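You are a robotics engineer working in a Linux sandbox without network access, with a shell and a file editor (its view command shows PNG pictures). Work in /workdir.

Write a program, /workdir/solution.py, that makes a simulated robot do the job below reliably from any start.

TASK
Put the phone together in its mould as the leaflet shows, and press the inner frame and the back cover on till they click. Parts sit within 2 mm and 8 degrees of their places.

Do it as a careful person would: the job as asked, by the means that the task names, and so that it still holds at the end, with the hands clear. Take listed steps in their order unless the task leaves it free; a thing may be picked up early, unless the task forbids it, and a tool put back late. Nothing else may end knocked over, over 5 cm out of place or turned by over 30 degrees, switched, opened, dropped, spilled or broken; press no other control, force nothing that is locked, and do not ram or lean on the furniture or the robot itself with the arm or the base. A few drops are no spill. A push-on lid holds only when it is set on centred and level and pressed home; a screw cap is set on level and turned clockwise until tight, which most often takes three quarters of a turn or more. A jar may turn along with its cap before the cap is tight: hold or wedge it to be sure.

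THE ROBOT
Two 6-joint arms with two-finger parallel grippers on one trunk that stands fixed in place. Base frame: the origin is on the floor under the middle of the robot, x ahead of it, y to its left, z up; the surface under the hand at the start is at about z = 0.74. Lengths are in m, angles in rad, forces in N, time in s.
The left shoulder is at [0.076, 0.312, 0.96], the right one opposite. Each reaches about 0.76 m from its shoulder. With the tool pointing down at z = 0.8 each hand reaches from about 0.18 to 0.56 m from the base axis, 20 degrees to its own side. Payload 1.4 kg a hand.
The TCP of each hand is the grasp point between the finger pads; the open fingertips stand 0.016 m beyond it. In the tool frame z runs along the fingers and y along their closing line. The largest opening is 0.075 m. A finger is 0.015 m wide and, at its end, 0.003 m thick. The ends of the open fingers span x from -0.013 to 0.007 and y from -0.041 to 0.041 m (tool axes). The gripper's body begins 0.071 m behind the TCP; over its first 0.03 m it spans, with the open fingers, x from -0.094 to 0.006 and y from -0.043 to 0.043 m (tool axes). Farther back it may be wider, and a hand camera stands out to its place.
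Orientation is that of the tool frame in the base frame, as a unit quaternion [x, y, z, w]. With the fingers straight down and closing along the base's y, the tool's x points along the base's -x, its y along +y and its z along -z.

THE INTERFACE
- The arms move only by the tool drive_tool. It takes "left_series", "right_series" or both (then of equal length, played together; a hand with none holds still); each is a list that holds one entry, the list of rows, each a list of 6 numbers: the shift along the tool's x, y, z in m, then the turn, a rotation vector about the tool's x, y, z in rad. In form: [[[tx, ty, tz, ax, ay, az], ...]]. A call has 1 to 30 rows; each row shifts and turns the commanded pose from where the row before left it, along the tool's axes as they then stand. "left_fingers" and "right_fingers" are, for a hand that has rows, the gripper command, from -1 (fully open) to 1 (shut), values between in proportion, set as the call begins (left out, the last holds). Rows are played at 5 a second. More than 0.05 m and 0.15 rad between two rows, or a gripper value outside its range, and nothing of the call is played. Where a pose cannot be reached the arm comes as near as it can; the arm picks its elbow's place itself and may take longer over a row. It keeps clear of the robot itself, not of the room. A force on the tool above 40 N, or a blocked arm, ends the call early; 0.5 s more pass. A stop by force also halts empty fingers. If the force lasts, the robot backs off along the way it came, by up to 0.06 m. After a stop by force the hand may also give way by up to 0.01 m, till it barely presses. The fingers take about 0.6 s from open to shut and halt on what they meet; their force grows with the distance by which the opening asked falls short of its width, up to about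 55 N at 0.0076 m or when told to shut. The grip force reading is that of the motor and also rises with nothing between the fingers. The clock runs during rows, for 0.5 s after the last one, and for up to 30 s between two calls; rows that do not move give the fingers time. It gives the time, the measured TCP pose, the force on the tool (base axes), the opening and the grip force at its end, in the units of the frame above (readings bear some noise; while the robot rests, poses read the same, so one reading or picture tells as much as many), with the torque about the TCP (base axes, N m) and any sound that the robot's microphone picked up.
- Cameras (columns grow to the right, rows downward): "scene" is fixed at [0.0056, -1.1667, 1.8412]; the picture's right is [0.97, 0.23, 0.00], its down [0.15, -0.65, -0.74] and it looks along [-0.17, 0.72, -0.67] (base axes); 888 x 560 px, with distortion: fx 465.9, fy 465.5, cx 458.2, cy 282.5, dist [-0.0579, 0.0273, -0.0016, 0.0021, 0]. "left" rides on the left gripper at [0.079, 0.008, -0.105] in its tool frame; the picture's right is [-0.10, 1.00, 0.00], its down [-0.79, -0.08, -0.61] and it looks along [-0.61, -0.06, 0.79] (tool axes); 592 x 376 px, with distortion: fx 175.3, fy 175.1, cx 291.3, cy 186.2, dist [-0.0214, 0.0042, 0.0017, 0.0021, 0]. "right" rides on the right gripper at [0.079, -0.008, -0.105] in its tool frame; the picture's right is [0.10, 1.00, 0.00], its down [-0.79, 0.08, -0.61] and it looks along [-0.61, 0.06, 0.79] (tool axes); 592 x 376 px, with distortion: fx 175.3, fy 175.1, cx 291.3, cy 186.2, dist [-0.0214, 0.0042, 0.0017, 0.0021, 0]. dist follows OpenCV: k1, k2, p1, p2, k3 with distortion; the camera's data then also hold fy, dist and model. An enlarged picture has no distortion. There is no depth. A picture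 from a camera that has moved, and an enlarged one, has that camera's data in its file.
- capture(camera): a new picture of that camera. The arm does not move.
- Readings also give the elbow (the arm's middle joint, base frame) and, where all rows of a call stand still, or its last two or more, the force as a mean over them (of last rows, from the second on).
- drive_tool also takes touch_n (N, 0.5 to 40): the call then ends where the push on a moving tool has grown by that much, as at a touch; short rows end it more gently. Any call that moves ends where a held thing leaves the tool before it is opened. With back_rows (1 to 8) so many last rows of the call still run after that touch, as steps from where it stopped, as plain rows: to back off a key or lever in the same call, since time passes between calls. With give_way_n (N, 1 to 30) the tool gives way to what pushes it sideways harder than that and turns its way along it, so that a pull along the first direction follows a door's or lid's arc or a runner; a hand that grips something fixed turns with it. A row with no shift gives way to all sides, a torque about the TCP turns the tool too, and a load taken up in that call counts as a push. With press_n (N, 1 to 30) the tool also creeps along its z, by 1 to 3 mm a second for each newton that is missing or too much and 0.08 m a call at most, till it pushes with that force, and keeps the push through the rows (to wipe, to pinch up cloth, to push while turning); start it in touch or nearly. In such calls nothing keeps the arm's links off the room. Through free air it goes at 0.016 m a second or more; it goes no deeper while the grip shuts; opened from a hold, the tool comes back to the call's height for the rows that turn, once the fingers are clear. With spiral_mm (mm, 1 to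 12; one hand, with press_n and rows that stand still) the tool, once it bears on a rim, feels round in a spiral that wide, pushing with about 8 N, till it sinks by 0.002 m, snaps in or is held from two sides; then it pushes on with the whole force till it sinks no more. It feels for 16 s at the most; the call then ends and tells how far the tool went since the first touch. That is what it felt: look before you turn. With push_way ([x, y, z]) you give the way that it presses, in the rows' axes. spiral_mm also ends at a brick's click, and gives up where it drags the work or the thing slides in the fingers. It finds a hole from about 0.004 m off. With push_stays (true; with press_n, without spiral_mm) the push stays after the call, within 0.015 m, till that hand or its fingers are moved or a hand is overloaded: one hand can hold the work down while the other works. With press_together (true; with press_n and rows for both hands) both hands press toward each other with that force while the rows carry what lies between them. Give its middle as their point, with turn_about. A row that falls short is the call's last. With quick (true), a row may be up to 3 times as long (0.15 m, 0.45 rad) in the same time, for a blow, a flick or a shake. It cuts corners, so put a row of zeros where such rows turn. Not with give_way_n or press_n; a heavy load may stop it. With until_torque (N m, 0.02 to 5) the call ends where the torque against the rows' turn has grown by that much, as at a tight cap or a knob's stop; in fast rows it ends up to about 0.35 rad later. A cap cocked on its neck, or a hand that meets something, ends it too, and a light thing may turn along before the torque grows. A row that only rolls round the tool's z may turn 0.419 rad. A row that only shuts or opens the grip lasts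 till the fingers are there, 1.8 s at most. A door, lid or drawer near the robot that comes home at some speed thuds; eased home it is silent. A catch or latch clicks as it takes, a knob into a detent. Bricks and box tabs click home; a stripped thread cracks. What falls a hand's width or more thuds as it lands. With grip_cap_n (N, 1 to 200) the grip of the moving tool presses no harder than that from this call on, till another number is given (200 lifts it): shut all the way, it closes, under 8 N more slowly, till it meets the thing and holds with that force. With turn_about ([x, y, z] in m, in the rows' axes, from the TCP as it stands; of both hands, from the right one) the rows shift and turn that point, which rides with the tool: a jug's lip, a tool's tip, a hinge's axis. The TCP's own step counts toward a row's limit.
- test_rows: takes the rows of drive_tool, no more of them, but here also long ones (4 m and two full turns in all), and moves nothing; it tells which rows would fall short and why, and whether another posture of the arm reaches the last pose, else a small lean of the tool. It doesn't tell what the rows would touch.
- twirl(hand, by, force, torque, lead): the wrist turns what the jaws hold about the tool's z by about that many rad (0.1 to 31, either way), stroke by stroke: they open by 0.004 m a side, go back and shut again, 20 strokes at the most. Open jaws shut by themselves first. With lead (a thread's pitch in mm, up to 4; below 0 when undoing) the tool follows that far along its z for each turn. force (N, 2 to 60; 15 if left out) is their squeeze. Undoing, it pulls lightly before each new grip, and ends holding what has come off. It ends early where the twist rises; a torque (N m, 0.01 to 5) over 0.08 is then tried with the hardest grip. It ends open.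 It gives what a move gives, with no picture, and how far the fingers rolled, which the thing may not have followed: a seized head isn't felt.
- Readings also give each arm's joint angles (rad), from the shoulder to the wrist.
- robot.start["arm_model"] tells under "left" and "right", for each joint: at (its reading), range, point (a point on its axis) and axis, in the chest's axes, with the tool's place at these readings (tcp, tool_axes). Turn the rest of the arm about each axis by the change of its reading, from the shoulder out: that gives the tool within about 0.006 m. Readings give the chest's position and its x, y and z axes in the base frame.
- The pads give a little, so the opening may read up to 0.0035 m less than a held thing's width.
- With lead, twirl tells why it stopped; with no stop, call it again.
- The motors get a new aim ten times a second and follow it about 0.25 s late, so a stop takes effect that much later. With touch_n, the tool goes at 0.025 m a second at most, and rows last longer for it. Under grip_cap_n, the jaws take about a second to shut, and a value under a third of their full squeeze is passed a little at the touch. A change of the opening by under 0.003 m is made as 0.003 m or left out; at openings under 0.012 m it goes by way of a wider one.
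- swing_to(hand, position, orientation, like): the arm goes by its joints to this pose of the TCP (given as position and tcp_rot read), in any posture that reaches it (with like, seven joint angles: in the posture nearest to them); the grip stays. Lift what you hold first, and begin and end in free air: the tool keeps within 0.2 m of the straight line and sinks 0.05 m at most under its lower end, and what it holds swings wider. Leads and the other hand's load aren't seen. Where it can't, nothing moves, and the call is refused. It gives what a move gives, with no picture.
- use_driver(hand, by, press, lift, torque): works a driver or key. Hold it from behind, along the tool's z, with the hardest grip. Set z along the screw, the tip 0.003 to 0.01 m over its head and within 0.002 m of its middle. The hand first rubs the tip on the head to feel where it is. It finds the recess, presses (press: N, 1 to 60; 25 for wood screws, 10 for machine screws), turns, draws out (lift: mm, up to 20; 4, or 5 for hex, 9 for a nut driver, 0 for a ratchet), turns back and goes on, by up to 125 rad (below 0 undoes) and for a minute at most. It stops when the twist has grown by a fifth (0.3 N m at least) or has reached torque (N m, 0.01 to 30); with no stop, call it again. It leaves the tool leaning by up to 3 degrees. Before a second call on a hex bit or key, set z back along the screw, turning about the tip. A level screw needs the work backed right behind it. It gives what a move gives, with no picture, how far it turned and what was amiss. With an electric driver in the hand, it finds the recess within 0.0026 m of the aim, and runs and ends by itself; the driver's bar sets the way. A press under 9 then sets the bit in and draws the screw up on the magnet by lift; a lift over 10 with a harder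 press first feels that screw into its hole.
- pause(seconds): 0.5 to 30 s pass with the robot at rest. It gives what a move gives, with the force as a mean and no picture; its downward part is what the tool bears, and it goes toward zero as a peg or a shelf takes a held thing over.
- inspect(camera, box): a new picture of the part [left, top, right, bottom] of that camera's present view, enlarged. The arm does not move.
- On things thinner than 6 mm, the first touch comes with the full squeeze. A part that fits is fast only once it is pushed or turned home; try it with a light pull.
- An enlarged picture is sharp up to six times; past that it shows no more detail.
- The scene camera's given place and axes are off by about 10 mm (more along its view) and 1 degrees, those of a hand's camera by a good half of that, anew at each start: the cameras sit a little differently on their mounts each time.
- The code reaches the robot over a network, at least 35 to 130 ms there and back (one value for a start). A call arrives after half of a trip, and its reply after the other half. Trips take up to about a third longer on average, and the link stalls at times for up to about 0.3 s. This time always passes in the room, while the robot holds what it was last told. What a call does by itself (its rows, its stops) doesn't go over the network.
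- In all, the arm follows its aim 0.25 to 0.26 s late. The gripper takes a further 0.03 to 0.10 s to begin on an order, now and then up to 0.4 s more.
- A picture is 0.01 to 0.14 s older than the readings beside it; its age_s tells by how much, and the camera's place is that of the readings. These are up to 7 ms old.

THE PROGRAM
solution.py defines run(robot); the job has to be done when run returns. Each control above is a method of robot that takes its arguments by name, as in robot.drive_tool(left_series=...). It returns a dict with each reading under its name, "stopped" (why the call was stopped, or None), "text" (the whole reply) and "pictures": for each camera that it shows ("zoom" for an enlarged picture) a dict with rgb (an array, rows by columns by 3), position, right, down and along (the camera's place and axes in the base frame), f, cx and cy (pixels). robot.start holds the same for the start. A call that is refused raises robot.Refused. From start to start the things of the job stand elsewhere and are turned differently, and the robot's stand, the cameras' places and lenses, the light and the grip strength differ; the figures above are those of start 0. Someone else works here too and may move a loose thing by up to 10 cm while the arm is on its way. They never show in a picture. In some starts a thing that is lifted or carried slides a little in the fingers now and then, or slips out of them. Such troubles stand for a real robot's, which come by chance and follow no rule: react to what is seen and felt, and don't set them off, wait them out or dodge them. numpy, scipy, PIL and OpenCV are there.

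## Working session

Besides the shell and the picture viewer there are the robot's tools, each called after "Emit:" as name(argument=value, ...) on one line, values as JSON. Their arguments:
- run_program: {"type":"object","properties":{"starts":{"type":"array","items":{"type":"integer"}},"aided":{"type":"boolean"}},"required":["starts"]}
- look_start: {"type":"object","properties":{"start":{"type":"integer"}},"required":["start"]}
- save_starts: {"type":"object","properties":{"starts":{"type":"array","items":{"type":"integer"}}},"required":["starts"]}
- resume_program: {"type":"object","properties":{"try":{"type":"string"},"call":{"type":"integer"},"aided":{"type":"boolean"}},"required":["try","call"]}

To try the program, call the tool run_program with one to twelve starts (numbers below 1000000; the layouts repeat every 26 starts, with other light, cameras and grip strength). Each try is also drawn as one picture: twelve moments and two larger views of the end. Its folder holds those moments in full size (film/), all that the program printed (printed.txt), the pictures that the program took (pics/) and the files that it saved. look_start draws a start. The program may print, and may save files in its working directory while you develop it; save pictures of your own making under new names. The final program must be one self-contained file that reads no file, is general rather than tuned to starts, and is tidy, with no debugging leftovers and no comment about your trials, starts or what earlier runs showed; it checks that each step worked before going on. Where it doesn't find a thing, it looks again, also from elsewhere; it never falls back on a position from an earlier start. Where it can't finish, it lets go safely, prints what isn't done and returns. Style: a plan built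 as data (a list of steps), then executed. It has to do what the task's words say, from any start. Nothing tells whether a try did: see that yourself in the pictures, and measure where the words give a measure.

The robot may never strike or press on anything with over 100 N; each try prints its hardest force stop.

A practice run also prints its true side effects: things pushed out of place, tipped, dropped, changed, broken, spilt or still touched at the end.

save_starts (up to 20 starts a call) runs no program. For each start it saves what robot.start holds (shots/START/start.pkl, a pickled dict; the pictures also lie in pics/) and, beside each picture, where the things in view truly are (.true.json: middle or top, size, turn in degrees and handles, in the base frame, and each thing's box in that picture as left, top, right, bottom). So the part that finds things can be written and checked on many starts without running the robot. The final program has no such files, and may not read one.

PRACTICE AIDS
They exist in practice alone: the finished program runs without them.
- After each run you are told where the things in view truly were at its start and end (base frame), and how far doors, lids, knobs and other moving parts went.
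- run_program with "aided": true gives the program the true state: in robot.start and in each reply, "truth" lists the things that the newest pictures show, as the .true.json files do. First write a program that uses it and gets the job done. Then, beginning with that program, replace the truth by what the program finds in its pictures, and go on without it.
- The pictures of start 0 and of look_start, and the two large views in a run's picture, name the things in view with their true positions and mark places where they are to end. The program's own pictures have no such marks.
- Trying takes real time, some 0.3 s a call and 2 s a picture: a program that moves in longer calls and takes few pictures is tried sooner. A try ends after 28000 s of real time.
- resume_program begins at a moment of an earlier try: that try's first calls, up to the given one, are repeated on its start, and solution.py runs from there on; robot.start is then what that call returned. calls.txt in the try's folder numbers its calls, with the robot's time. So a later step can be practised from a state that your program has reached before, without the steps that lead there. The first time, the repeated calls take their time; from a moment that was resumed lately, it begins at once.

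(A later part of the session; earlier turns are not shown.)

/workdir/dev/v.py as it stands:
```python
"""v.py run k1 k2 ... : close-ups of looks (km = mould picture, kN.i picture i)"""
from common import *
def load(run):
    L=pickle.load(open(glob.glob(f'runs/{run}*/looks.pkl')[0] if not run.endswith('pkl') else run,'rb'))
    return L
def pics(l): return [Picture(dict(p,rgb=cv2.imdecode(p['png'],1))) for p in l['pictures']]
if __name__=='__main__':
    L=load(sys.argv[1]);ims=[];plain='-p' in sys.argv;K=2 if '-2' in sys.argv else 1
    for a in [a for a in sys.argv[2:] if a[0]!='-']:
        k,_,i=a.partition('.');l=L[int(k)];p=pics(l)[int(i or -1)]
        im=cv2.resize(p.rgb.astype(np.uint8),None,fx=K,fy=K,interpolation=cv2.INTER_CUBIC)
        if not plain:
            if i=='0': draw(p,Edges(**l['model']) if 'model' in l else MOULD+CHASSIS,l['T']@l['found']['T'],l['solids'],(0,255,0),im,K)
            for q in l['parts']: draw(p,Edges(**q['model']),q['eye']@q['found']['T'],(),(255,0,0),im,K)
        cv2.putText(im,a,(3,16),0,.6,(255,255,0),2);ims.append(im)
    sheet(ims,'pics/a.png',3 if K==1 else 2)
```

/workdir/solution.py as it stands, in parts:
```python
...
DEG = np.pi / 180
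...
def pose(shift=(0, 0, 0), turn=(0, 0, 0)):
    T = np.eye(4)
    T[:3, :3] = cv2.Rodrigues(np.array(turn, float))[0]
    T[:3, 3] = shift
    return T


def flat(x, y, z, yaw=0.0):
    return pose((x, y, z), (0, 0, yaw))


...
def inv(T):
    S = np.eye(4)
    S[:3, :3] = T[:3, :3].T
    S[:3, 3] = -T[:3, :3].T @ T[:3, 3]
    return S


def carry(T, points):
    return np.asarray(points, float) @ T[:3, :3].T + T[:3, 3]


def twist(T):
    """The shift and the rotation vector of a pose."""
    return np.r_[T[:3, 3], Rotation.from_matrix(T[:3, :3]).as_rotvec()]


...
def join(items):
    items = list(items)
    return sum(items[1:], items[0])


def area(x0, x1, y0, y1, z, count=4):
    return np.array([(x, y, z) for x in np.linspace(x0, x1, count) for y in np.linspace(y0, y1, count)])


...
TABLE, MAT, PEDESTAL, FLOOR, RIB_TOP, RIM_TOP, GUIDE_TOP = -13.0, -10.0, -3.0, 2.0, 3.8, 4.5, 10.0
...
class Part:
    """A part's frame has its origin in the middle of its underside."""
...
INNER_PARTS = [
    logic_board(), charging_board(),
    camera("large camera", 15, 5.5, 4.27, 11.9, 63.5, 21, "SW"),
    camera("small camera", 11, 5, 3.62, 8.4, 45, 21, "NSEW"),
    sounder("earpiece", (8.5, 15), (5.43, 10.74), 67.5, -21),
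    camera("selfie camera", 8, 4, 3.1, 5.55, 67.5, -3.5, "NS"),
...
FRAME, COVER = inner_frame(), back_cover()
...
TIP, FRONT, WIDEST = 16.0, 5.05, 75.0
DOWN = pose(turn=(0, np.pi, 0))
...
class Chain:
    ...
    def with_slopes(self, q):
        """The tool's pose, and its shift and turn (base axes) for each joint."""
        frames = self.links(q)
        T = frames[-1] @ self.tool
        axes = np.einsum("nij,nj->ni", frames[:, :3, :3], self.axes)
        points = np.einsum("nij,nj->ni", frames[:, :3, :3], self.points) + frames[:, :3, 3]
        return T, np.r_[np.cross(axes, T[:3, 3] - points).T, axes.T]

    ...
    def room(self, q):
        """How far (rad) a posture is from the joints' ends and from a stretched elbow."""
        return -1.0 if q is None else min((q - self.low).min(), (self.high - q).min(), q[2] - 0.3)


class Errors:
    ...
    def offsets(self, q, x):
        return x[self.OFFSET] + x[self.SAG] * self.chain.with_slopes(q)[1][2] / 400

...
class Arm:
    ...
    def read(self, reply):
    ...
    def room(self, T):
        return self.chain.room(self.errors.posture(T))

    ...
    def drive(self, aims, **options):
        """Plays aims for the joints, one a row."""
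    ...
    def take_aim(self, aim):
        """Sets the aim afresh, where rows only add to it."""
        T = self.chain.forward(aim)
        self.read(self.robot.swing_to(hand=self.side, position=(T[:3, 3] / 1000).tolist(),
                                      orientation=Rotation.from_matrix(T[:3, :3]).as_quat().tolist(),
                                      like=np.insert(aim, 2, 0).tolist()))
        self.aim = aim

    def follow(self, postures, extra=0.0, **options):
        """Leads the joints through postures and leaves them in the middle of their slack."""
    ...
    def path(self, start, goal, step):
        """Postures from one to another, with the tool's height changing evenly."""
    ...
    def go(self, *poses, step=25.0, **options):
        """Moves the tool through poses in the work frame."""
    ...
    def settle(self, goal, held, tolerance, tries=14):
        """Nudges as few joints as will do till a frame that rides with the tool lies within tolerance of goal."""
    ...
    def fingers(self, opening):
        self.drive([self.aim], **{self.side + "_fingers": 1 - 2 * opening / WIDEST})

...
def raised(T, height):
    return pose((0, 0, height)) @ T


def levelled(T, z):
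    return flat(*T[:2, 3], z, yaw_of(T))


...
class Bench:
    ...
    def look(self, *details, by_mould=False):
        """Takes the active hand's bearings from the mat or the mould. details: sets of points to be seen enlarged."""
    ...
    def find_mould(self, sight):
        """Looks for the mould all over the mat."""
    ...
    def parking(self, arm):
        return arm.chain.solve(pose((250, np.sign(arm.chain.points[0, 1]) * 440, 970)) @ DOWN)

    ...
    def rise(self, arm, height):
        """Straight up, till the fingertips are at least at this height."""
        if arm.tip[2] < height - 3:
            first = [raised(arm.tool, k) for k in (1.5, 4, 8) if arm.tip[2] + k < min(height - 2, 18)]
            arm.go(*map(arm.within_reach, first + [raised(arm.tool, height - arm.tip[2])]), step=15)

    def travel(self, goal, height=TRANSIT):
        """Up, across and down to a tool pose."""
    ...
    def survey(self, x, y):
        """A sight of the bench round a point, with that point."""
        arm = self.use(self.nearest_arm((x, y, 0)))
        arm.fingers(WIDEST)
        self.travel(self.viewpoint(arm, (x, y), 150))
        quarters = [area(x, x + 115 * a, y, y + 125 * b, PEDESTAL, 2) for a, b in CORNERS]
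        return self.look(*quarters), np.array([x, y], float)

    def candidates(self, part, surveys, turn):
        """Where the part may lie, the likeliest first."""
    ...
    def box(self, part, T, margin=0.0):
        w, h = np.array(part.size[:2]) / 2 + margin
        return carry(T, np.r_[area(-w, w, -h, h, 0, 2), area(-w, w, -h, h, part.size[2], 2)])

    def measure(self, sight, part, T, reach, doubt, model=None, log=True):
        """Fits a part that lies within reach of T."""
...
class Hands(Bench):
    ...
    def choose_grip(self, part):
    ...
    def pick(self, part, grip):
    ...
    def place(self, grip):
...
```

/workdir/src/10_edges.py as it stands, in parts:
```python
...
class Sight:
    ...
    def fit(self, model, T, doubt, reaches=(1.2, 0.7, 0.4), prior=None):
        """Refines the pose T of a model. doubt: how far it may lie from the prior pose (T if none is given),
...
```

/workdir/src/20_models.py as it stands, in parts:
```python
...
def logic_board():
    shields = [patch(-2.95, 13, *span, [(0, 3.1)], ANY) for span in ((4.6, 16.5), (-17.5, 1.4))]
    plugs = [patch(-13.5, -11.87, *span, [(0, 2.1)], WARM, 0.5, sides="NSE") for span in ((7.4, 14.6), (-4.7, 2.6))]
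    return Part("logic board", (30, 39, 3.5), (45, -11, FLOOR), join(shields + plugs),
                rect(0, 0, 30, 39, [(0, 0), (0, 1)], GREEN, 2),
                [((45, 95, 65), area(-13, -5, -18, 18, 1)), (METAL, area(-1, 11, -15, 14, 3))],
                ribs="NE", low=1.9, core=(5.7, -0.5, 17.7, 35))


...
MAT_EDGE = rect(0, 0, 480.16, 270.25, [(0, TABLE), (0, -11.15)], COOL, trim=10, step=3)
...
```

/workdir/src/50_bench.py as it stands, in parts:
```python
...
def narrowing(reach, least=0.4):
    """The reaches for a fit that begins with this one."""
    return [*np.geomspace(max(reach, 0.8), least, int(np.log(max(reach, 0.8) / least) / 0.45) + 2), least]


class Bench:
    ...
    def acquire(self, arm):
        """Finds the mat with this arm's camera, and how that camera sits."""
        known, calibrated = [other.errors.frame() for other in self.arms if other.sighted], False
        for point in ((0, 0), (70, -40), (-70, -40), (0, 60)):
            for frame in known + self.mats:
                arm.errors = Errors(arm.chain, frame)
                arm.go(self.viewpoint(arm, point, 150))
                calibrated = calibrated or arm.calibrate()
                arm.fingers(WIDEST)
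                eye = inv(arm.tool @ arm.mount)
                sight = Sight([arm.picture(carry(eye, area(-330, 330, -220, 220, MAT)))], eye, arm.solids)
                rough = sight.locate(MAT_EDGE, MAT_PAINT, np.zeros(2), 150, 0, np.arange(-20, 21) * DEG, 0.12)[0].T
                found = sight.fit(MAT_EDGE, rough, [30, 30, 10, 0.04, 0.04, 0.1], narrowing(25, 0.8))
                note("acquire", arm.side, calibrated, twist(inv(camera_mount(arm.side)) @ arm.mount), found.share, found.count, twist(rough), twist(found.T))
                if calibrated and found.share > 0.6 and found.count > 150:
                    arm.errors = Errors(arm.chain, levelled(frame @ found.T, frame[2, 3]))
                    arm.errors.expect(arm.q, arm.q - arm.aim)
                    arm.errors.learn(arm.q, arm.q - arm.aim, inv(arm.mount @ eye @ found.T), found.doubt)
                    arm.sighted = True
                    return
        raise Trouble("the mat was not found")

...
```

View /workdir/pics/a.png

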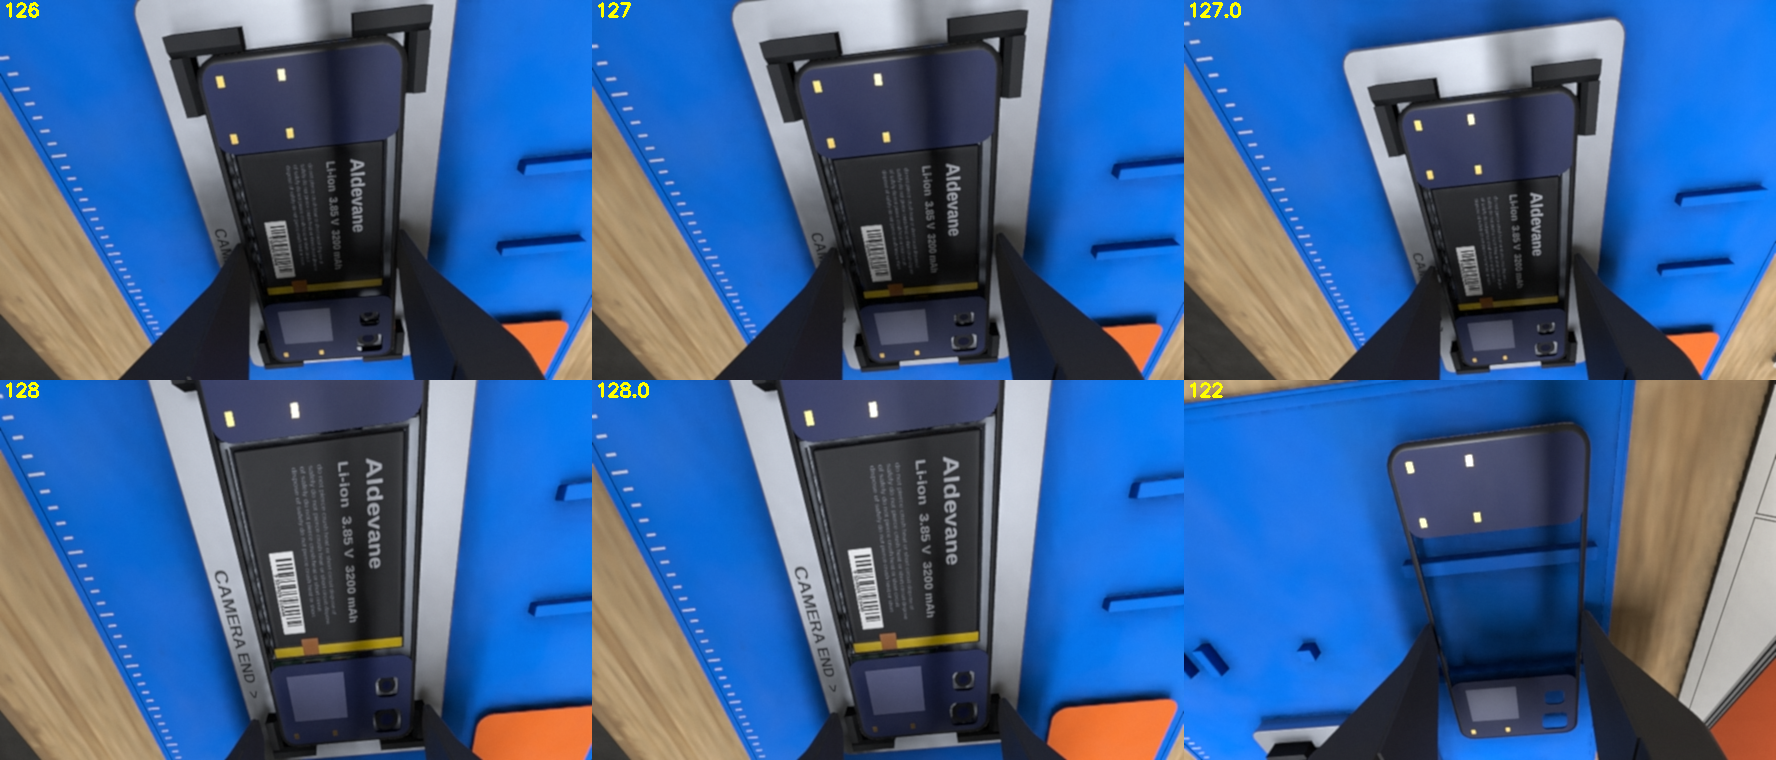

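```bash
cd /workdir && cat > src/90_dev.py <<'EOF'


import pickle, time, traceback, copy, base64, zlib
np.set_printoptions(precision=2, suppress=True, linewidth=220)
D6 = np.array([1, 1, 1, 1 / DEG, 1 / DEG, 1 / DEG])
LOG, LOOKS, CALLS = [], [], [0]


def note(*words):
    def show(w):
        if isinstance(w, (float, np.floating)):
            return "%.2f" % w
        if isinstance(w, np.ndarray) and w.shape == (6,):
            return "[" + " ".join("%.2f" % v for v in w * D6) + "]"
        if isinstance(w, (list, tuple)):
            return "(" + " ".join(show(v) for v in w) + ")"
        return str(w)
    LOG.append(" ".join(show(w) for w in words))
    with open("log.txt", "a") as f:
        f.write(LOG[-1] + "\n")


def pack(sight):
    return dict(T=sight.T, solids=sight.solids, pictures=[
        dict(f=p.f, cx=p.centre[0], cy=p.centre[1], png=cv2.imencode(".png", p.rgb.astype(np.uint8))[1]) for p in sight.pictures])


def note_look(bench, sight, found, spread, model, by_mould):
    arm = bench.active
    tool = inv(found.T) @ inv(arm.mount @ sight.T)
    tip = carry(tool, (0, 0, TIP))
    surprise = tip - carry(inv(arm.mount @ sight.T), (0, 0, TIP))
    LOOKS.append(dict(pack(sight), found=vars(found), tool=tool, mount=arm.mount, side=arm.side, opening=arm.opening, q=arm.q, aim=arm.aim,
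                      held=bench.held and bench.held.name, in_hand=bench.in_hand, model=vars(model), mould=bench.mould, by_mould=by_mould, parts=[], x=arm.errors.x,
                      work=arm.errors.work, fitted=[p.name for p in bench.fitted], call=CALLS[0]))
    note(f"  look{len(LOOKS) - 1} {arm.side[0]}{'M' if by_mould else ' '} t={arm.reply['time_s']:.0f} c{CALLS[0]}", found.share, found.count, "tip", tip.round(2), "surprise", surprise.round(2), "sd", spread[:3].round(1))


def note_part(bench, sight, part, model, found):
    LOOKS[-1]["parts"].append(dict(name=part.name, model=vars(model), found=vars(found), eye=sight.T))


def save_looks():
    pickle.dump(LOOKS, open("looks.pkl", "wb"))


class Counting:
    def __init__(self, robot):
        self.robot, self.start, self.Refused = robot, robot.start, robot.Refused

    def __getattr__(self, name):
        def call(**arguments):
            CALLS[0] += 1
            return getattr(self.robot, name)(**arguments)
        return call


def all_parts():
    return {p.name: p for p in INNER_PARTS + [FRAME, COVER]}


class Saver(pickle.Pickler):
    def persistent_id(self, x):
        if isinstance(x, Counting):
            return "robot"
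        if isinstance(x, Part):
            return "part:" + x.name
        if isinstance(x, type) and globals().get(x.__name__) is x and x.__module__ == Part.__module__:
            return "class:" + x.__name__


def save_state(bench, tag=""):
    for arm in bench.arms:
        arm.reply = {k: v for k, v in arm.reply.items() if k != "pictures"}
    with open(f"state_{CALLS[0]}.pkl", "wb") as f:
        Saver(f, 2).dump(bench)
    note("STATE", tag, CALLS[0])


def load_state(robot, data, calls):
    import io

    class Loader(pickle.Unpickler):
        def persistent_load(self, x):
            return robot if x == "robot" else all_parts()[x[5:]] if x.startswith("part:") else globals()[x[6:]]
    CALLS[0] = calls
    return Loader(io.BytesIO(zlib.decompress(base64.b64decode(data)))).load()


STATE = None
EOF
cat > dev/build.py <<'EOF'
"""build.py [exp.py] [run call] : builds solution.py for development"""
import sys,glob,base64,zlib
a=sys.argv[1:]
s=''.join(open(f).read() for f in sorted(glob.glob('/workdir/src/*.py')))
if a and a[0].endswith('.py'): s+='\n\n'+open(a.pop(0)).read()
if a:
    d=open(glob.glob(f'/workdir/runs/{a[0]}*/state_{a[1]}.pkl')[0],'rb').read()
    s+=f'\nSTATE = ({base64.b64encode(zlib.compress(d))!r}, {a[1]})\n'
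open('/workdir/solution.py','w').write(s)
compile(s,'solution.py','exec')
print(len(s))
EOF
mkdir -p exp && cat > exp/e1.py <<'EOF'
def push(bench, point, forces, opening=0):
    arm = bench.active
    arm.fingers(opening)
    best = None
    for quarter in (0, 2):
        T = bench.mould @ flat(*point, quarter * np.pi / 2) @ pose((-0.7, 0, TIP)) @ DOWN
        if best is None or arm.room(T) > arm.room(best) + 0.1:
            best = T
    bench.travel(raised(best, 14))
    bench.look(by_mould=True)
    arm.go(raised(best, 3), step=3)
    arm.settle(raised(best, 3), np.eye(4), np.array([0.7, 0.7, 0.7, 0.03, 0.03, 0.03]))
    bench.look(by_mould=True)
    arm.go(raised(best, -0.5), step=1.5)
    bench.look(by_mould=True)
    q0, rest = arm.q, arm.aim
    T, slopes = arm.chain.with_slopes(q0 + arm.errors.offsets(q0, arm.errors.x))
    F = np.array([0, 0, -1.0])
    torque = slopes.T @ np.r_[F, np.cross(T[:3, :3] @ (0, 0, TIP), F)]
    last = 0
    for f in forces:
        aims = [q0 + arm.slack.mean(0) + torque * k / arm.STIFFNESS for k in np.linspace(last, f, 5)[1:]]
        last = f
        arm.drive(aims + aims[-1:] * 2)
        note("PUSH", point, f, "tip", arm.tip.round(2), "dq", (arm.q - q0) * DEG / D6 / DEG / DEG * np.array([1, 1, 1, 1, 1, 1]), "F", arm.reply[arm.side + "_force"], {k: v for k, v in arm.reply.items() if not k.startswith(("left", "right", "chest", "pictures", "text"))})
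        if "lick" in arm.reply["text"]:
            note(arm.reply["text"])
    bench.look(by_mould=True)
    arm.drive([q0 + arm.slack.mean(0) + torque * k / arm.STIFFNESS for k in np.linspace(last, 0, 6)[1:]])
    bench.rise(arm, 28)


def see(bench, part):
    seat = bench.mould @ part.seat
    sight = bench.look(bench.box(part, seat, 4), by_mould=True)
    found = bench.measure(sight, part, seat, 3, [0.3, 0.3, 2, 0.03, 0.03, 0.005])
    note("  SEEN", part.name, found.share, found.count, twist(inv(seat) @ found.T))


def run(robot):
    try:
        robot = Counting(robot)
        bench = Hands(robot)
        for arm in bench.arms:
            arm.take_aim(arm.q)
            arm.follow(arm.path(arm.at, bench.parking(arm), 40))
        surveys = [bench.survey(x, 0) for x in (0, -140, 140)]
        bench.find_mould(surveys[0][0])
        bench.look(area(-150, 150, 180, 260, 0), area(-150, 150, 200, 300, 120))
        for part in INNER_PARTS + [FRAME, COVER]:
            found = bench.candidates(part, surveys, 12 * DEG)
            bench.loose[part] = levelled(found[0].T, PEDESTAL)
        save_state(bench)
        for part in [FRAME, COVER]:
            grip = bench.choose_grip(part)
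            note("PICK", part.name, grip.arm.side, twist(grip.spot), np.arccos(-grip.tool[2, 2]) / DEG, grip.cost)
            bench.pick(part, grip)
            bench.place(grip)
            save_state(bench)
            top = part.place[2] + part.size[2]
            for point in ([(50, 0, top), (-58, 0, top)] if part is FRAME else [(0, 0, top), (55, -10, top), (-58, 0, top)]):
                push(bench, point, (5, 10, 15, 20, 25, 30))
                bench.active.fingers(WIDEST)
                see(bench, part)
            save_state(bench)
    except Exception:
        note(traceback.format_exc())
    finally:
        save_looks()
        print(LOG[-1][-300:])
EOF
python3 dev/build.py exp/e1.py
```

```text
66098
```

Emit:
run_program(starts=[8])

```text
start 8: the program ran to its end; ended at 109 s after 83 calls; force stops 0; side effects: ph frame is still touched; picture: runs/016_start8/film.png
truly, at the start (base frame, m): green logic board middle [0.338, -0.165, 0.752], turned -87.0 degrees; yellow charging board middle [0.338, 0.125, 0.752], turned -94.0 degrees; large rear camera middle [0.398, -0.155, 0.753], turned -84.0 degrees; small rear camera middle [0.398, -0.215, 0.753], turned -92.0 degrees; tiny selfie camera middle [0.353, -0.22, 0.752], turned -87.0 degrees; earpiece middle [0.313, -0.22, 0.752], turned -94.0 degrees; loudspeaker middle [0.338, 0.185, 0.752], turned -84.0 degrees; vibration motor middle [0.398, 0.125, 0.752], turned -92.0 degrees; slim battery middle [0.501, -0.015, 0.752], turned -87.0 degrees; dark blue inner frame middle [0.498, 0.133, 0.752], turned -90.0 degrees; orange back cover middle [0.498, -0.163, 0.752], turned -90.0 degrees; stripped phone chassis middle [0.393, -0.015, 0.755], turned -90.0 degrees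; aluminium phone mould middle [0.393, -0.015, 0.753], turned -90.0 degrees; blue parts mat middle [0.413, -0.015, 0.745], turned -90.0 degrees
truly, at the end (base frame, m): green logic board middle [0.338, -0.165, 0.752], turned -87.0 degrees; yellow charging board middle [0.338, 0.125, 0.752], turned -94.0 degrees; large rear camera middle [0.398, -0.155, 0.753], turned -84.0 degrees; small rear camera middle [0.398, -0.215, 0.753], turned -92.0 degrees; earpiece middle [0.313, -0.22, 0.752], turned -94.0 degrees; loudspeaker middle [0.338, 0.185, 0.752], turned -84.0 degrees; vibration motor middle [0.398, 0.125, 0.752], turned -92.0 degrees; slim battery middle [0.501, -0.015, 0.752], turned -87.0 degrees; dark blue inner frame middle [0.392, -0.063, 0.77], turned -90.0 degrees; orange back cover middle [0.498, -0.163, 0.752], turned -90.0 degrees; stripped phone chassis middle [0.393, -0.015, 0.755], turned -90.0 degrees; aluminium phone mould middle [0.393, -0.015, 0.753], turned -90.0 degrees; blue parts mat middle [0.413, -0.015, 0.745], turned -90.0 degrees; phone leaflet middle [0.687, 0.072, 0.873], turned -90.0 degrees; red phone middle [0.601, -0.66, 0.807], turned -90.0 degrees
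~~~^^
  File "solution.py", line 1195, in see_held
    sight = self.look(self.box(part, arm.tool @ self.in_hand, 3), by_mould=by_mould)
  File "solution.py", line 1001, in look
    raise Trouble(f"the {'mould' if by_mould else 'mat'} was not made out")
<run_path>.Trouble: the mould was not made out
```

```bash
cd /workdir && cat runs/016_start8/log.txt | cut -c1-220; ls runs/016_start8; python3 dev/v.py 016_start8 3.1 3.2 9.0 10.0 11.0 12.0 2>&1 | tail -1
```

```text
acquire right True [-4.08 0.15 -0.67 0.28 -0.19 0.29] 1.00 345 [0.00 16.67 0.00 0.00 0.00 1.00] [6.19 21.22 -1.01 -2.58 0.00 -0.53]
  look0 r  t=18 c18 1.00 348 tip [ 26.7  -34.27 146.4 ] surprise [ 0.46  0.44 -0.56] sd [1.2 1.2 0.7]
acquire left True [-0.45 2.58 -10.69 -0.10 -0.02 -0.02] 0.74 275 [58.33 -8.33 0.00 0.00 0.00 1.00] [53.09 -9.74 0.04 1.58 -0.85 0.29]
  look1 l  t=34 c33 0.69 272 tip [-154.79  -27.08  145.16] surprise [-2.66 -6.65 -2.04] sd [1.6 4.5 2.9]
  look2 r  t=44 c41 1.00 387 tip [144.79 -17.69 151.  ] surprise [-2.66  4.92  1.51] sd [1.4 3.4 1.5]
mould ((0.98 1085) (0.54 601)) [-0.14 -20.13 -0.07 -0.02 0.07 0.03]
  look3 r  t=44 c44 1.00 387 tip [144.68 -17.68 151.14] surprise [-0.11  0.01  0.14] sd [0.4 0.5 0.4]
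STATE  44
PICK inner frame left [-0.70 0.00 0.50 0.00 0.00 0.00] 0.00 3.00
  look4 l  t=76 c50 0.66 114 tip [-196.52   84.94   15.73] surprise [-0.13  1.57  1.08] sd [1.8 2.8 3. ]
  part 0.80 238 [-198.36 84.68 -2.72 0.00 -0.23 0.00]
  look5 l  t=82 c56 0.65 106 tip [-199.57   86.16    5.21] surprise [0.26 0.51 0.52] sd [0.6 1.  1. ]
  part 0.81 241 [-197.62 84.65 -2.71 0.04 -0.14 -0.05]
  look6 l  t=88 c62 0.63 96 tip [-198.85   85.06   -2.19] surprise [-0.73  0.34  0.48] sd [0.7 0.9 0.9]
  part 0.78 232 [-196.89 84.53 -2.43 0.08 -0.24 -0.04]
  look7 l  t=95 c69 0.61 89 tip [-198.12   84.01   -2.24] surprise [ 0.11 -0.22 -0.07] sd [0.8 0.9 0.8]
  part 0.80 237 [-196.95 84.50 -2.30 0.06 -0.15 -0.08]
  closing at [-0.47 -0.50 0.26 -0.04 0.04 -0.07]
  look8 l  t=97 c72 0.60 82 tip [-197.65   83.85   -2.49] surprise [ 0.01  0.06 -0.15] sd [0.8 0.8 0.8]
  gripped 67.00 0.75 214 [0.60 -1.02 0.06 -0.02 -0.81 0.32] tips in part [-1.29 0.37 0.47 -0.00 0.85 -0.40]
  look9 l  t=100 c75 0.64 95 tip [-199.14   81.19   21.51] surprise [ 0.19  0.82 -0.27] sd [0.9 1.  1. ]
  held 67.00 0.71 201 moved [0.01 0.01 0.00 0.04 0.01 -0.02] to seat [-197.66 101.06 16.56 -0.84 -0.45 0.27]
  look10 lM t=106 c80 0.58 110 tip [ -7.84 -24.52  15.03] surprise [-3.96 -3.   -3.91] sd [2.1 2.2 2.2]
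  held 67.00 0.78 223 moved [-0.20 -0.05 0.00 -0.02 -0.09 -0.03] to seat [-6.42 -4.76 10.05 -1.11 0.94 0.07]
  look11 lM t=108 c83 0.43 89 tip [ -0.49 -20.19  13.62] surprise [ 0.14 -0.1   0.13] sd [0.6 0.6 0.7]
Traceback (most recent call last):
  File "solution.py", line 1406, in run
    bench.place(grip)
    ~~~~~~~~~~~^^^^^^
  File "solution.py", line 1209, in place
    self.see_held()
    ~~~~~~~~~~~~~^^
  File "solution.py", line 1195, in see_held
    sight = self.look(self.box(part, arm.tool @ self.in_hand, 3), by_mould=by_mould)
  File "solution.py", line 1001, in look
    raise Trouble(f"the {'mould' if by_mould else 'mat'} was not made out")
<run_path>.Trouble: the mould was not made out

calls.txt
film
film.png
log.txt
looks.pkl
pics
printed.txt
solution.py
state_44.pkl
IndexError: list index out of range
```

```bash
cd /workdir && python3 dev/v.py 016_start8 1.0 0.0 3.1 3.2 -2
```

```text
(no output)
```

View /workdir/pics/a.png

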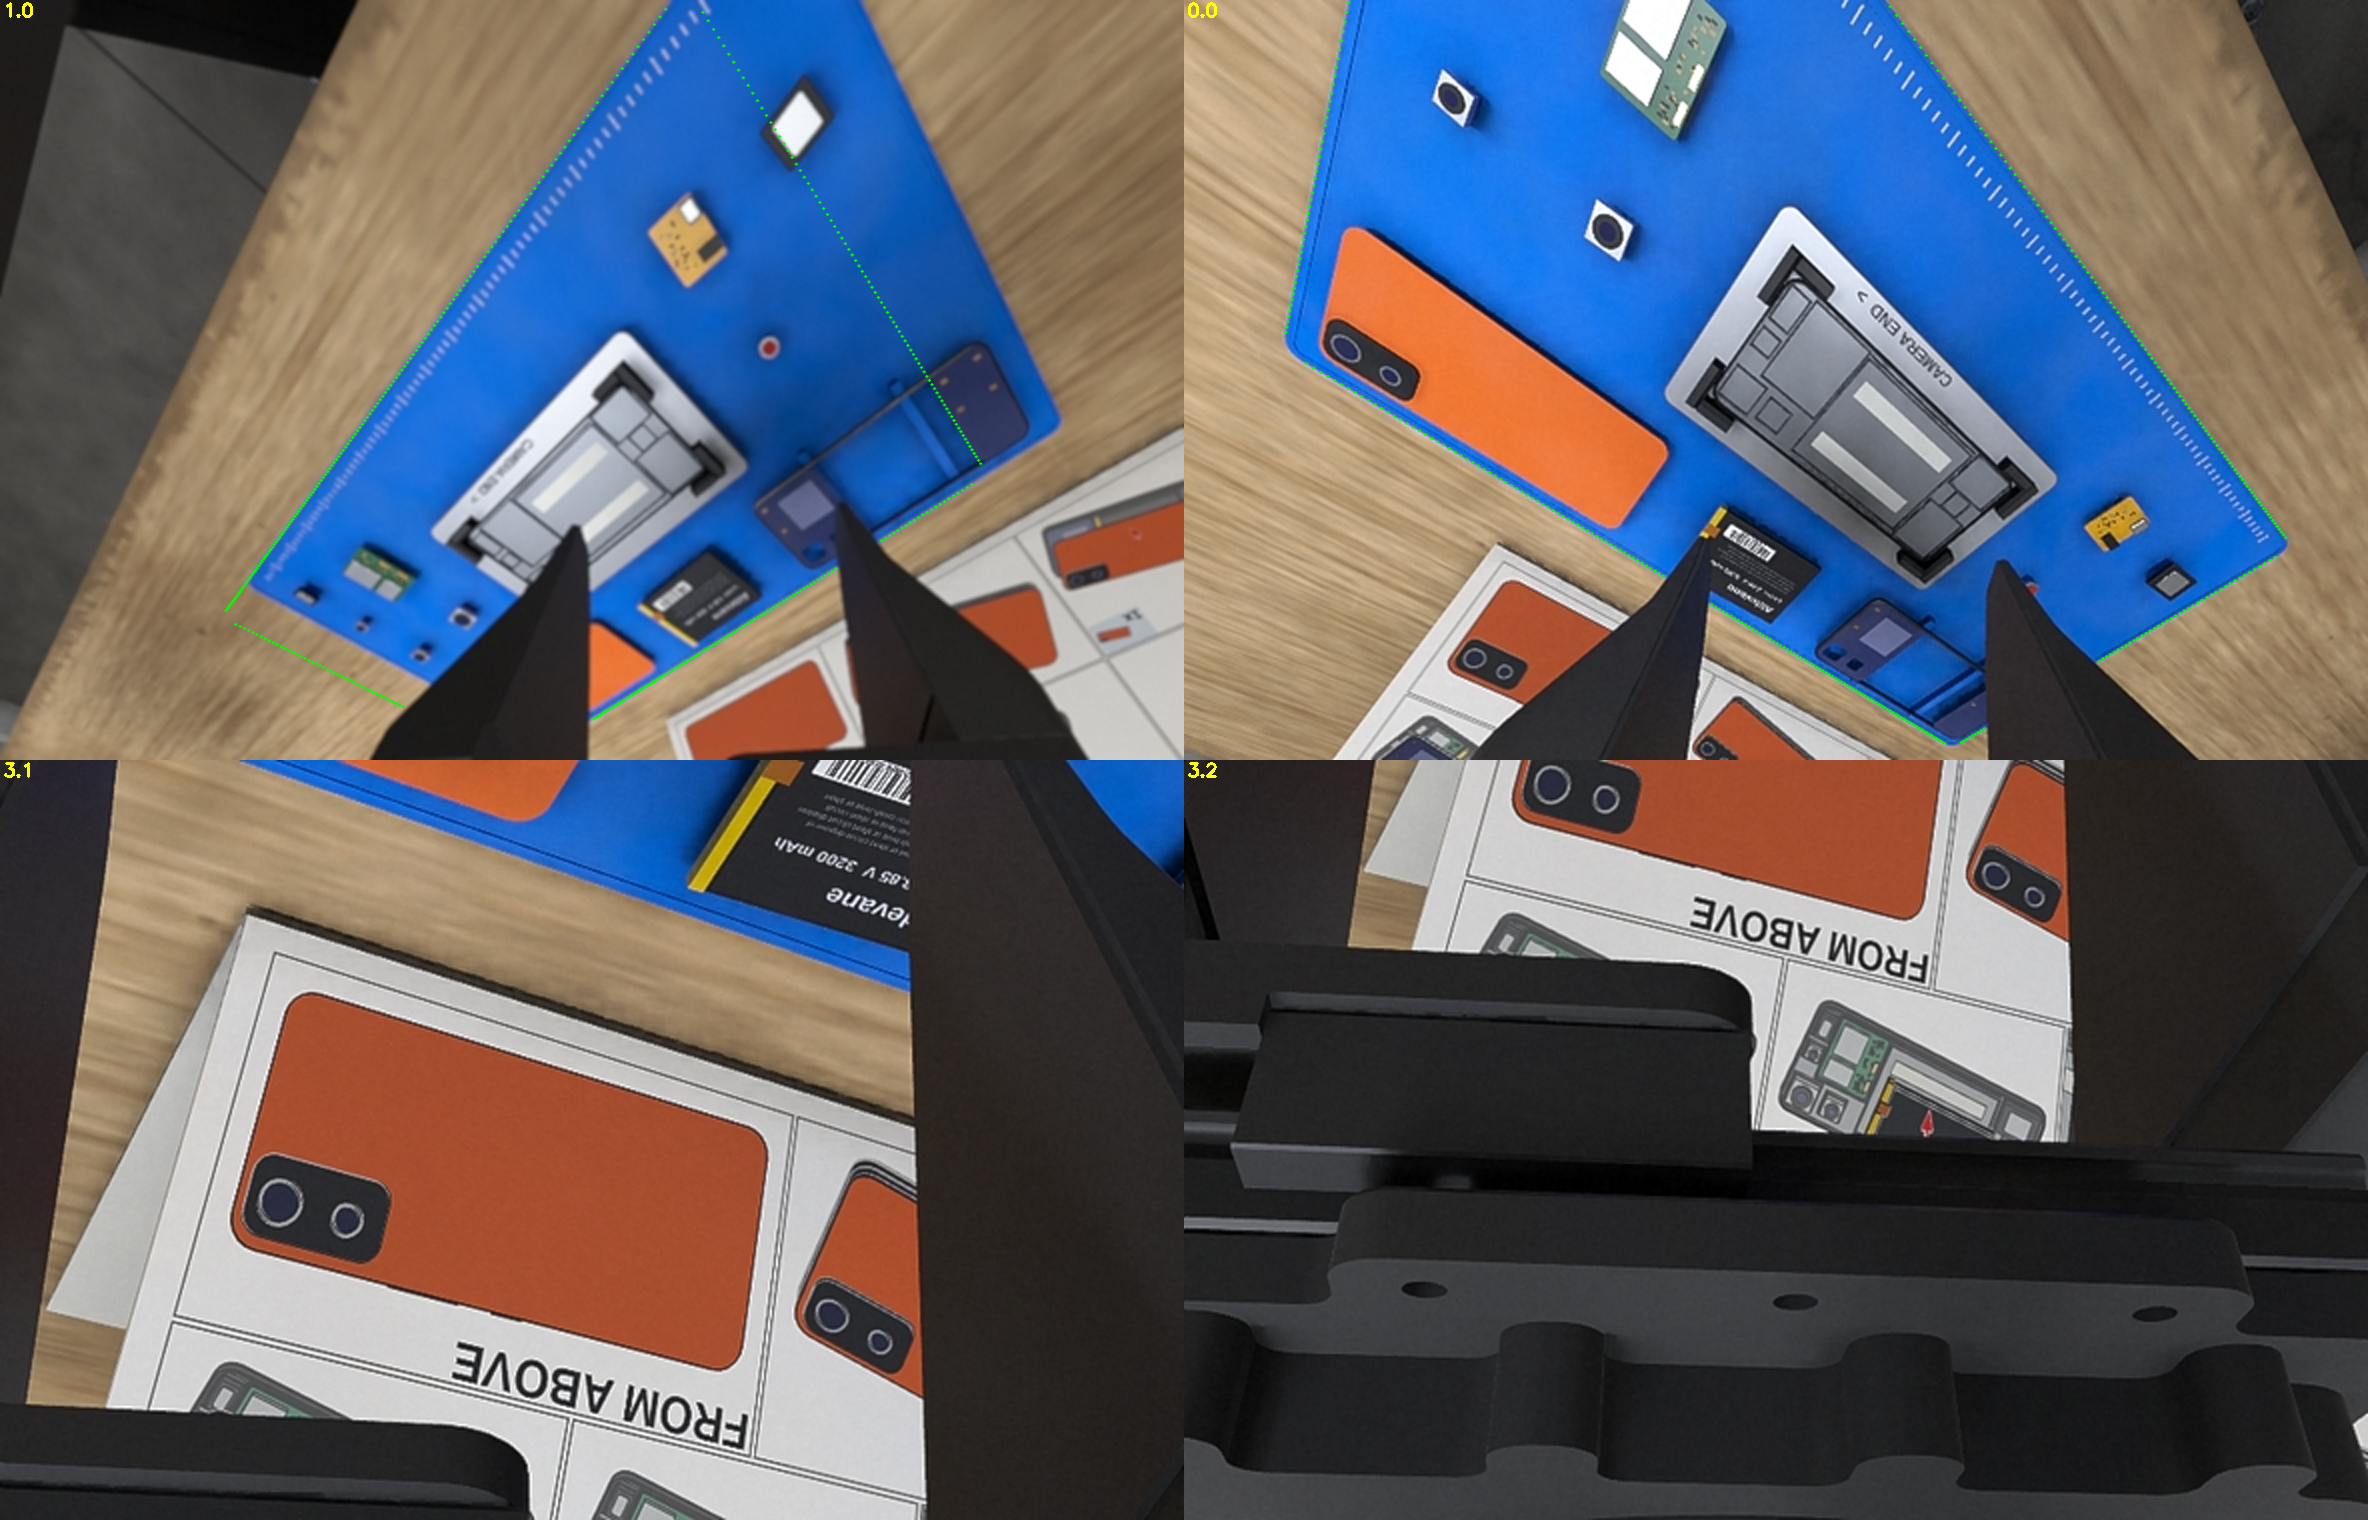

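```bash
cd /workdir && python3 - <<'EOF'
p='src/50_bench.py';s=open(p).read()
s=s.replace('''                found = sight.fit(MAT_EDGE, rough, [30, 30, 10, 0.04, 0.04, 0.1], narrowing(25, 0.8))
''','''                starts = [rough @ pose((x, y, 0)) for x in range(-70, 71, 35) for y in (-35, 0, 35)] + [np.eye(4)]
                found = max((sight.fit(MAT_EDGE, T, [30, 30, 10, 0.04, 0.04, 0.1], narrowing(25, 0.8)) for T in starts),
                            key=lambda f: f.count)
''').replace("found.share > 0.6 and found.count > 150","found.share > 0.85 and found.count > 150")
open(p,'w').write(s)
p='src/20_models.py';s=open(p).read()
s=s.replace("core=(5.7, -0.5, 17.7, 35)","core=(5, -0.5, 16, 35)")
open(p,'w').write(s)
EOF
grep acquire runs/015_start8/log.txt; python3 dev/build.py exp/e1.py
```

```text
acquire right True [-4.07 0.19 -0.62 0.31 -0.19 0.30] 1.00 345 [16.67 16.67 0.00 0.00 0.00 1.00] [5.91 21.27 -0.83 -2.65 0.07 -0.57]
acquire left True [-0.43 2.54 -10.68 -0.12 -0.03 -0.02] 0.97 339 [16.67 -8.33 0.00 0.00 0.00 1.00] [6.33 -10.02 0.74 0.62 -0.72 0.91]
66280
```

Emit:
run_program(starts=[8])

```text
start 8: the program ran to its end; ended at 85 s after 54 calls; force stops 0; side effects: none; picture: runs/017_start8/film.png
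truly, at the start (base frame, m): green logic board middle [0.338, -0.165, 0.752], turned -87.0 degrees; yellow charging board middle [0.338, 0.125, 0.752], turned -94.0 degrees; large rear camera middle [0.398, -0.155, 0.753], turned -84.0 degrees; small rear camera middle [0.398, -0.215, 0.753], turned -92.0 degrees; tiny selfie camera middle [0.353, -0.22, 0.752], turned -87.0 degrees; earpiece middle [0.313, -0.22, 0.752], turned -94.0 degrees; loudspeaker middle [0.338, 0.185, 0.752], turned -84.0 degrees; vibration motor middle [0.398, 0.125, 0.752], turned -92.0 degrees; slim battery middle [0.501, -0.015, 0.752], turned -87.0 degrees; dark blue inner frame middle [0.498, 0.133, 0.752], turned -90.0 degrees; orange back cover middle [0.498, -0.163, 0.752], turned -90.0 degrees; stripped phone chassis middle [0.393, -0.015, 0.755], turned -90.0 degrees; aluminium phone mould middle [0.393, -0.015, 0.753], turned -90.0 degrees; blue parts mat middle [0.413, -0.015, 0.745], turned -90.0 degrees
truly, at the end (base frame, m): green logic board middle [0.338, -0.165, 0.752], turned -87.0 degrees; yellow charging board middle [0.338, 0.125, 0.752], turned -94.0 degrees; large rear camera middle [0.398, -0.155, 0.753], turned -84.0 degrees; small rear camera middle [0.398, -0.215, 0.753], turned -92.0 degrees; earpiece middle [0.313, -0.22, 0.752], turned -94.0 degrees; loudspeaker middle [0.338, 0.185, 0.752], turned -84.0 degrees; vibration motor middle [0.398, 0.125, 0.752], turned -92.0 degrees; slim battery middle [0.501, -0.015, 0.752], turned -87.0 degrees; dark blue inner frame middle [0.498, 0.133, 0.752], turned -90.0 degrees; orange back cover middle [0.498, -0.163, 0.752], turned -90.0 degrees; blue parts mat middle [0.413, -0.015, 0.745], turned -90.0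 degrees; stripped phone chassis middle [0.393, -0.015, 0.755], turned -90.0 degrees; aluminium phone mould middle [0.393, -0.015, 0.753], turned -90.0 degrees; phone leaflet middle [0.687, 0.072, 0.873], turned -90.0 degrees; red phone middle [0.601, -0.66, 0.807], turned -90.0 degrees
part, grip)
    ~~~~~~~~~~^^^^^^^^^^^^
  File "solution.py", line 1177, in pick
    self.see_loose(part, 2.5)
    ~~~~~~~~~~~~~~^^^^^^^^^^^
  File "solution.py", line 1164, in see_loose
    raise Trouble(f"the {part.name} is not where it was")
<run_path>.Trouble: the inner frame is not where it was
```

```bash
cd /workdir && cat runs/017_start8/log.txt | cut -c1-220 | head -20; python3 dev/v.py 017_start8 4.0 4.1 5.0 5.1
```

```text
acquire right True [-4.16 0.11 -0.59 0.27 -0.15 0.29] 1.00 347 [0.00 16.67 0.00 0.00 0.00 1.00] [5.83 21.13 -0.87 -2.68 0.09 -0.50]
  look0 r  t=18 c18 1.00 349 tip [ 26.78 -35.07 147.2 ] surprise [ 0.04  0.9  -0.27] sd [1.3 1.3 0.7]
acquire left True [-0.48 2.72 -10.62 -0.03 -0.01 -0.04] 0.97 338 [16.67 -8.33 0.00 0.00 0.00 3.00] [7.94 -10.57 0.44 0.58 -0.55 1.67]
  look1 l  t=37 c33 1.00 391 tip [-149.17  -26.3   149.13] surprise [ 0.74 -4.34  1.11] sd [1.3 6.5 1.7]
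  look2 r  t=46 c41 1.00 388 tip [146.93 -20.99 148.98] surprise [-1.86  0.6   1.25] sd [1.4 3.3 1.6]
mould ((0.97 1079) (0.53 590)) [-0.26 -20.15 -0.07 -0.01 0.09 0.03]
  look3 r  t=46 c44 1.00 388 tip [146.76 -20.91 149.13] surprise [-0.16  0.08  0.16] sd [0.4 0.5 0.4]
STATE  44
PICK inner frame left [-0.70 0.00 0.50 0.00 0.00 0.00] 0.00 3.00
  look4 l  t=81 c50 0.96 226 tip [-148.06   82.9    17.89] surprise [-0.08 -1.47  1.68] sd [1.5 1.9 2.2]
  part 0.76 227 [-147.69 84.03 -1.88 0.07 -0.53 0.06]
  look5 l  t=85 c54 0.96 206 tip [-149.35   84.6     4.03] surprise [-0.99  0.73 -0.05] sd [0.6 0.7 0.7]
  part 0.46 137 [-145.54 83.47 -2.86 0.04 0.26 -0.04]
Traceback (most recent call last):
  File "solution.py", line 1407, in run
    bench.pick(part, grip)
    ~~~~~~~~~~^^^^^^^^^^^^
  File "solution.py", line 1177, in pick
    self.see_loose(part, 2.5)
    ~~~~~~~~~~~~~~^^^^^^^^^^^
```

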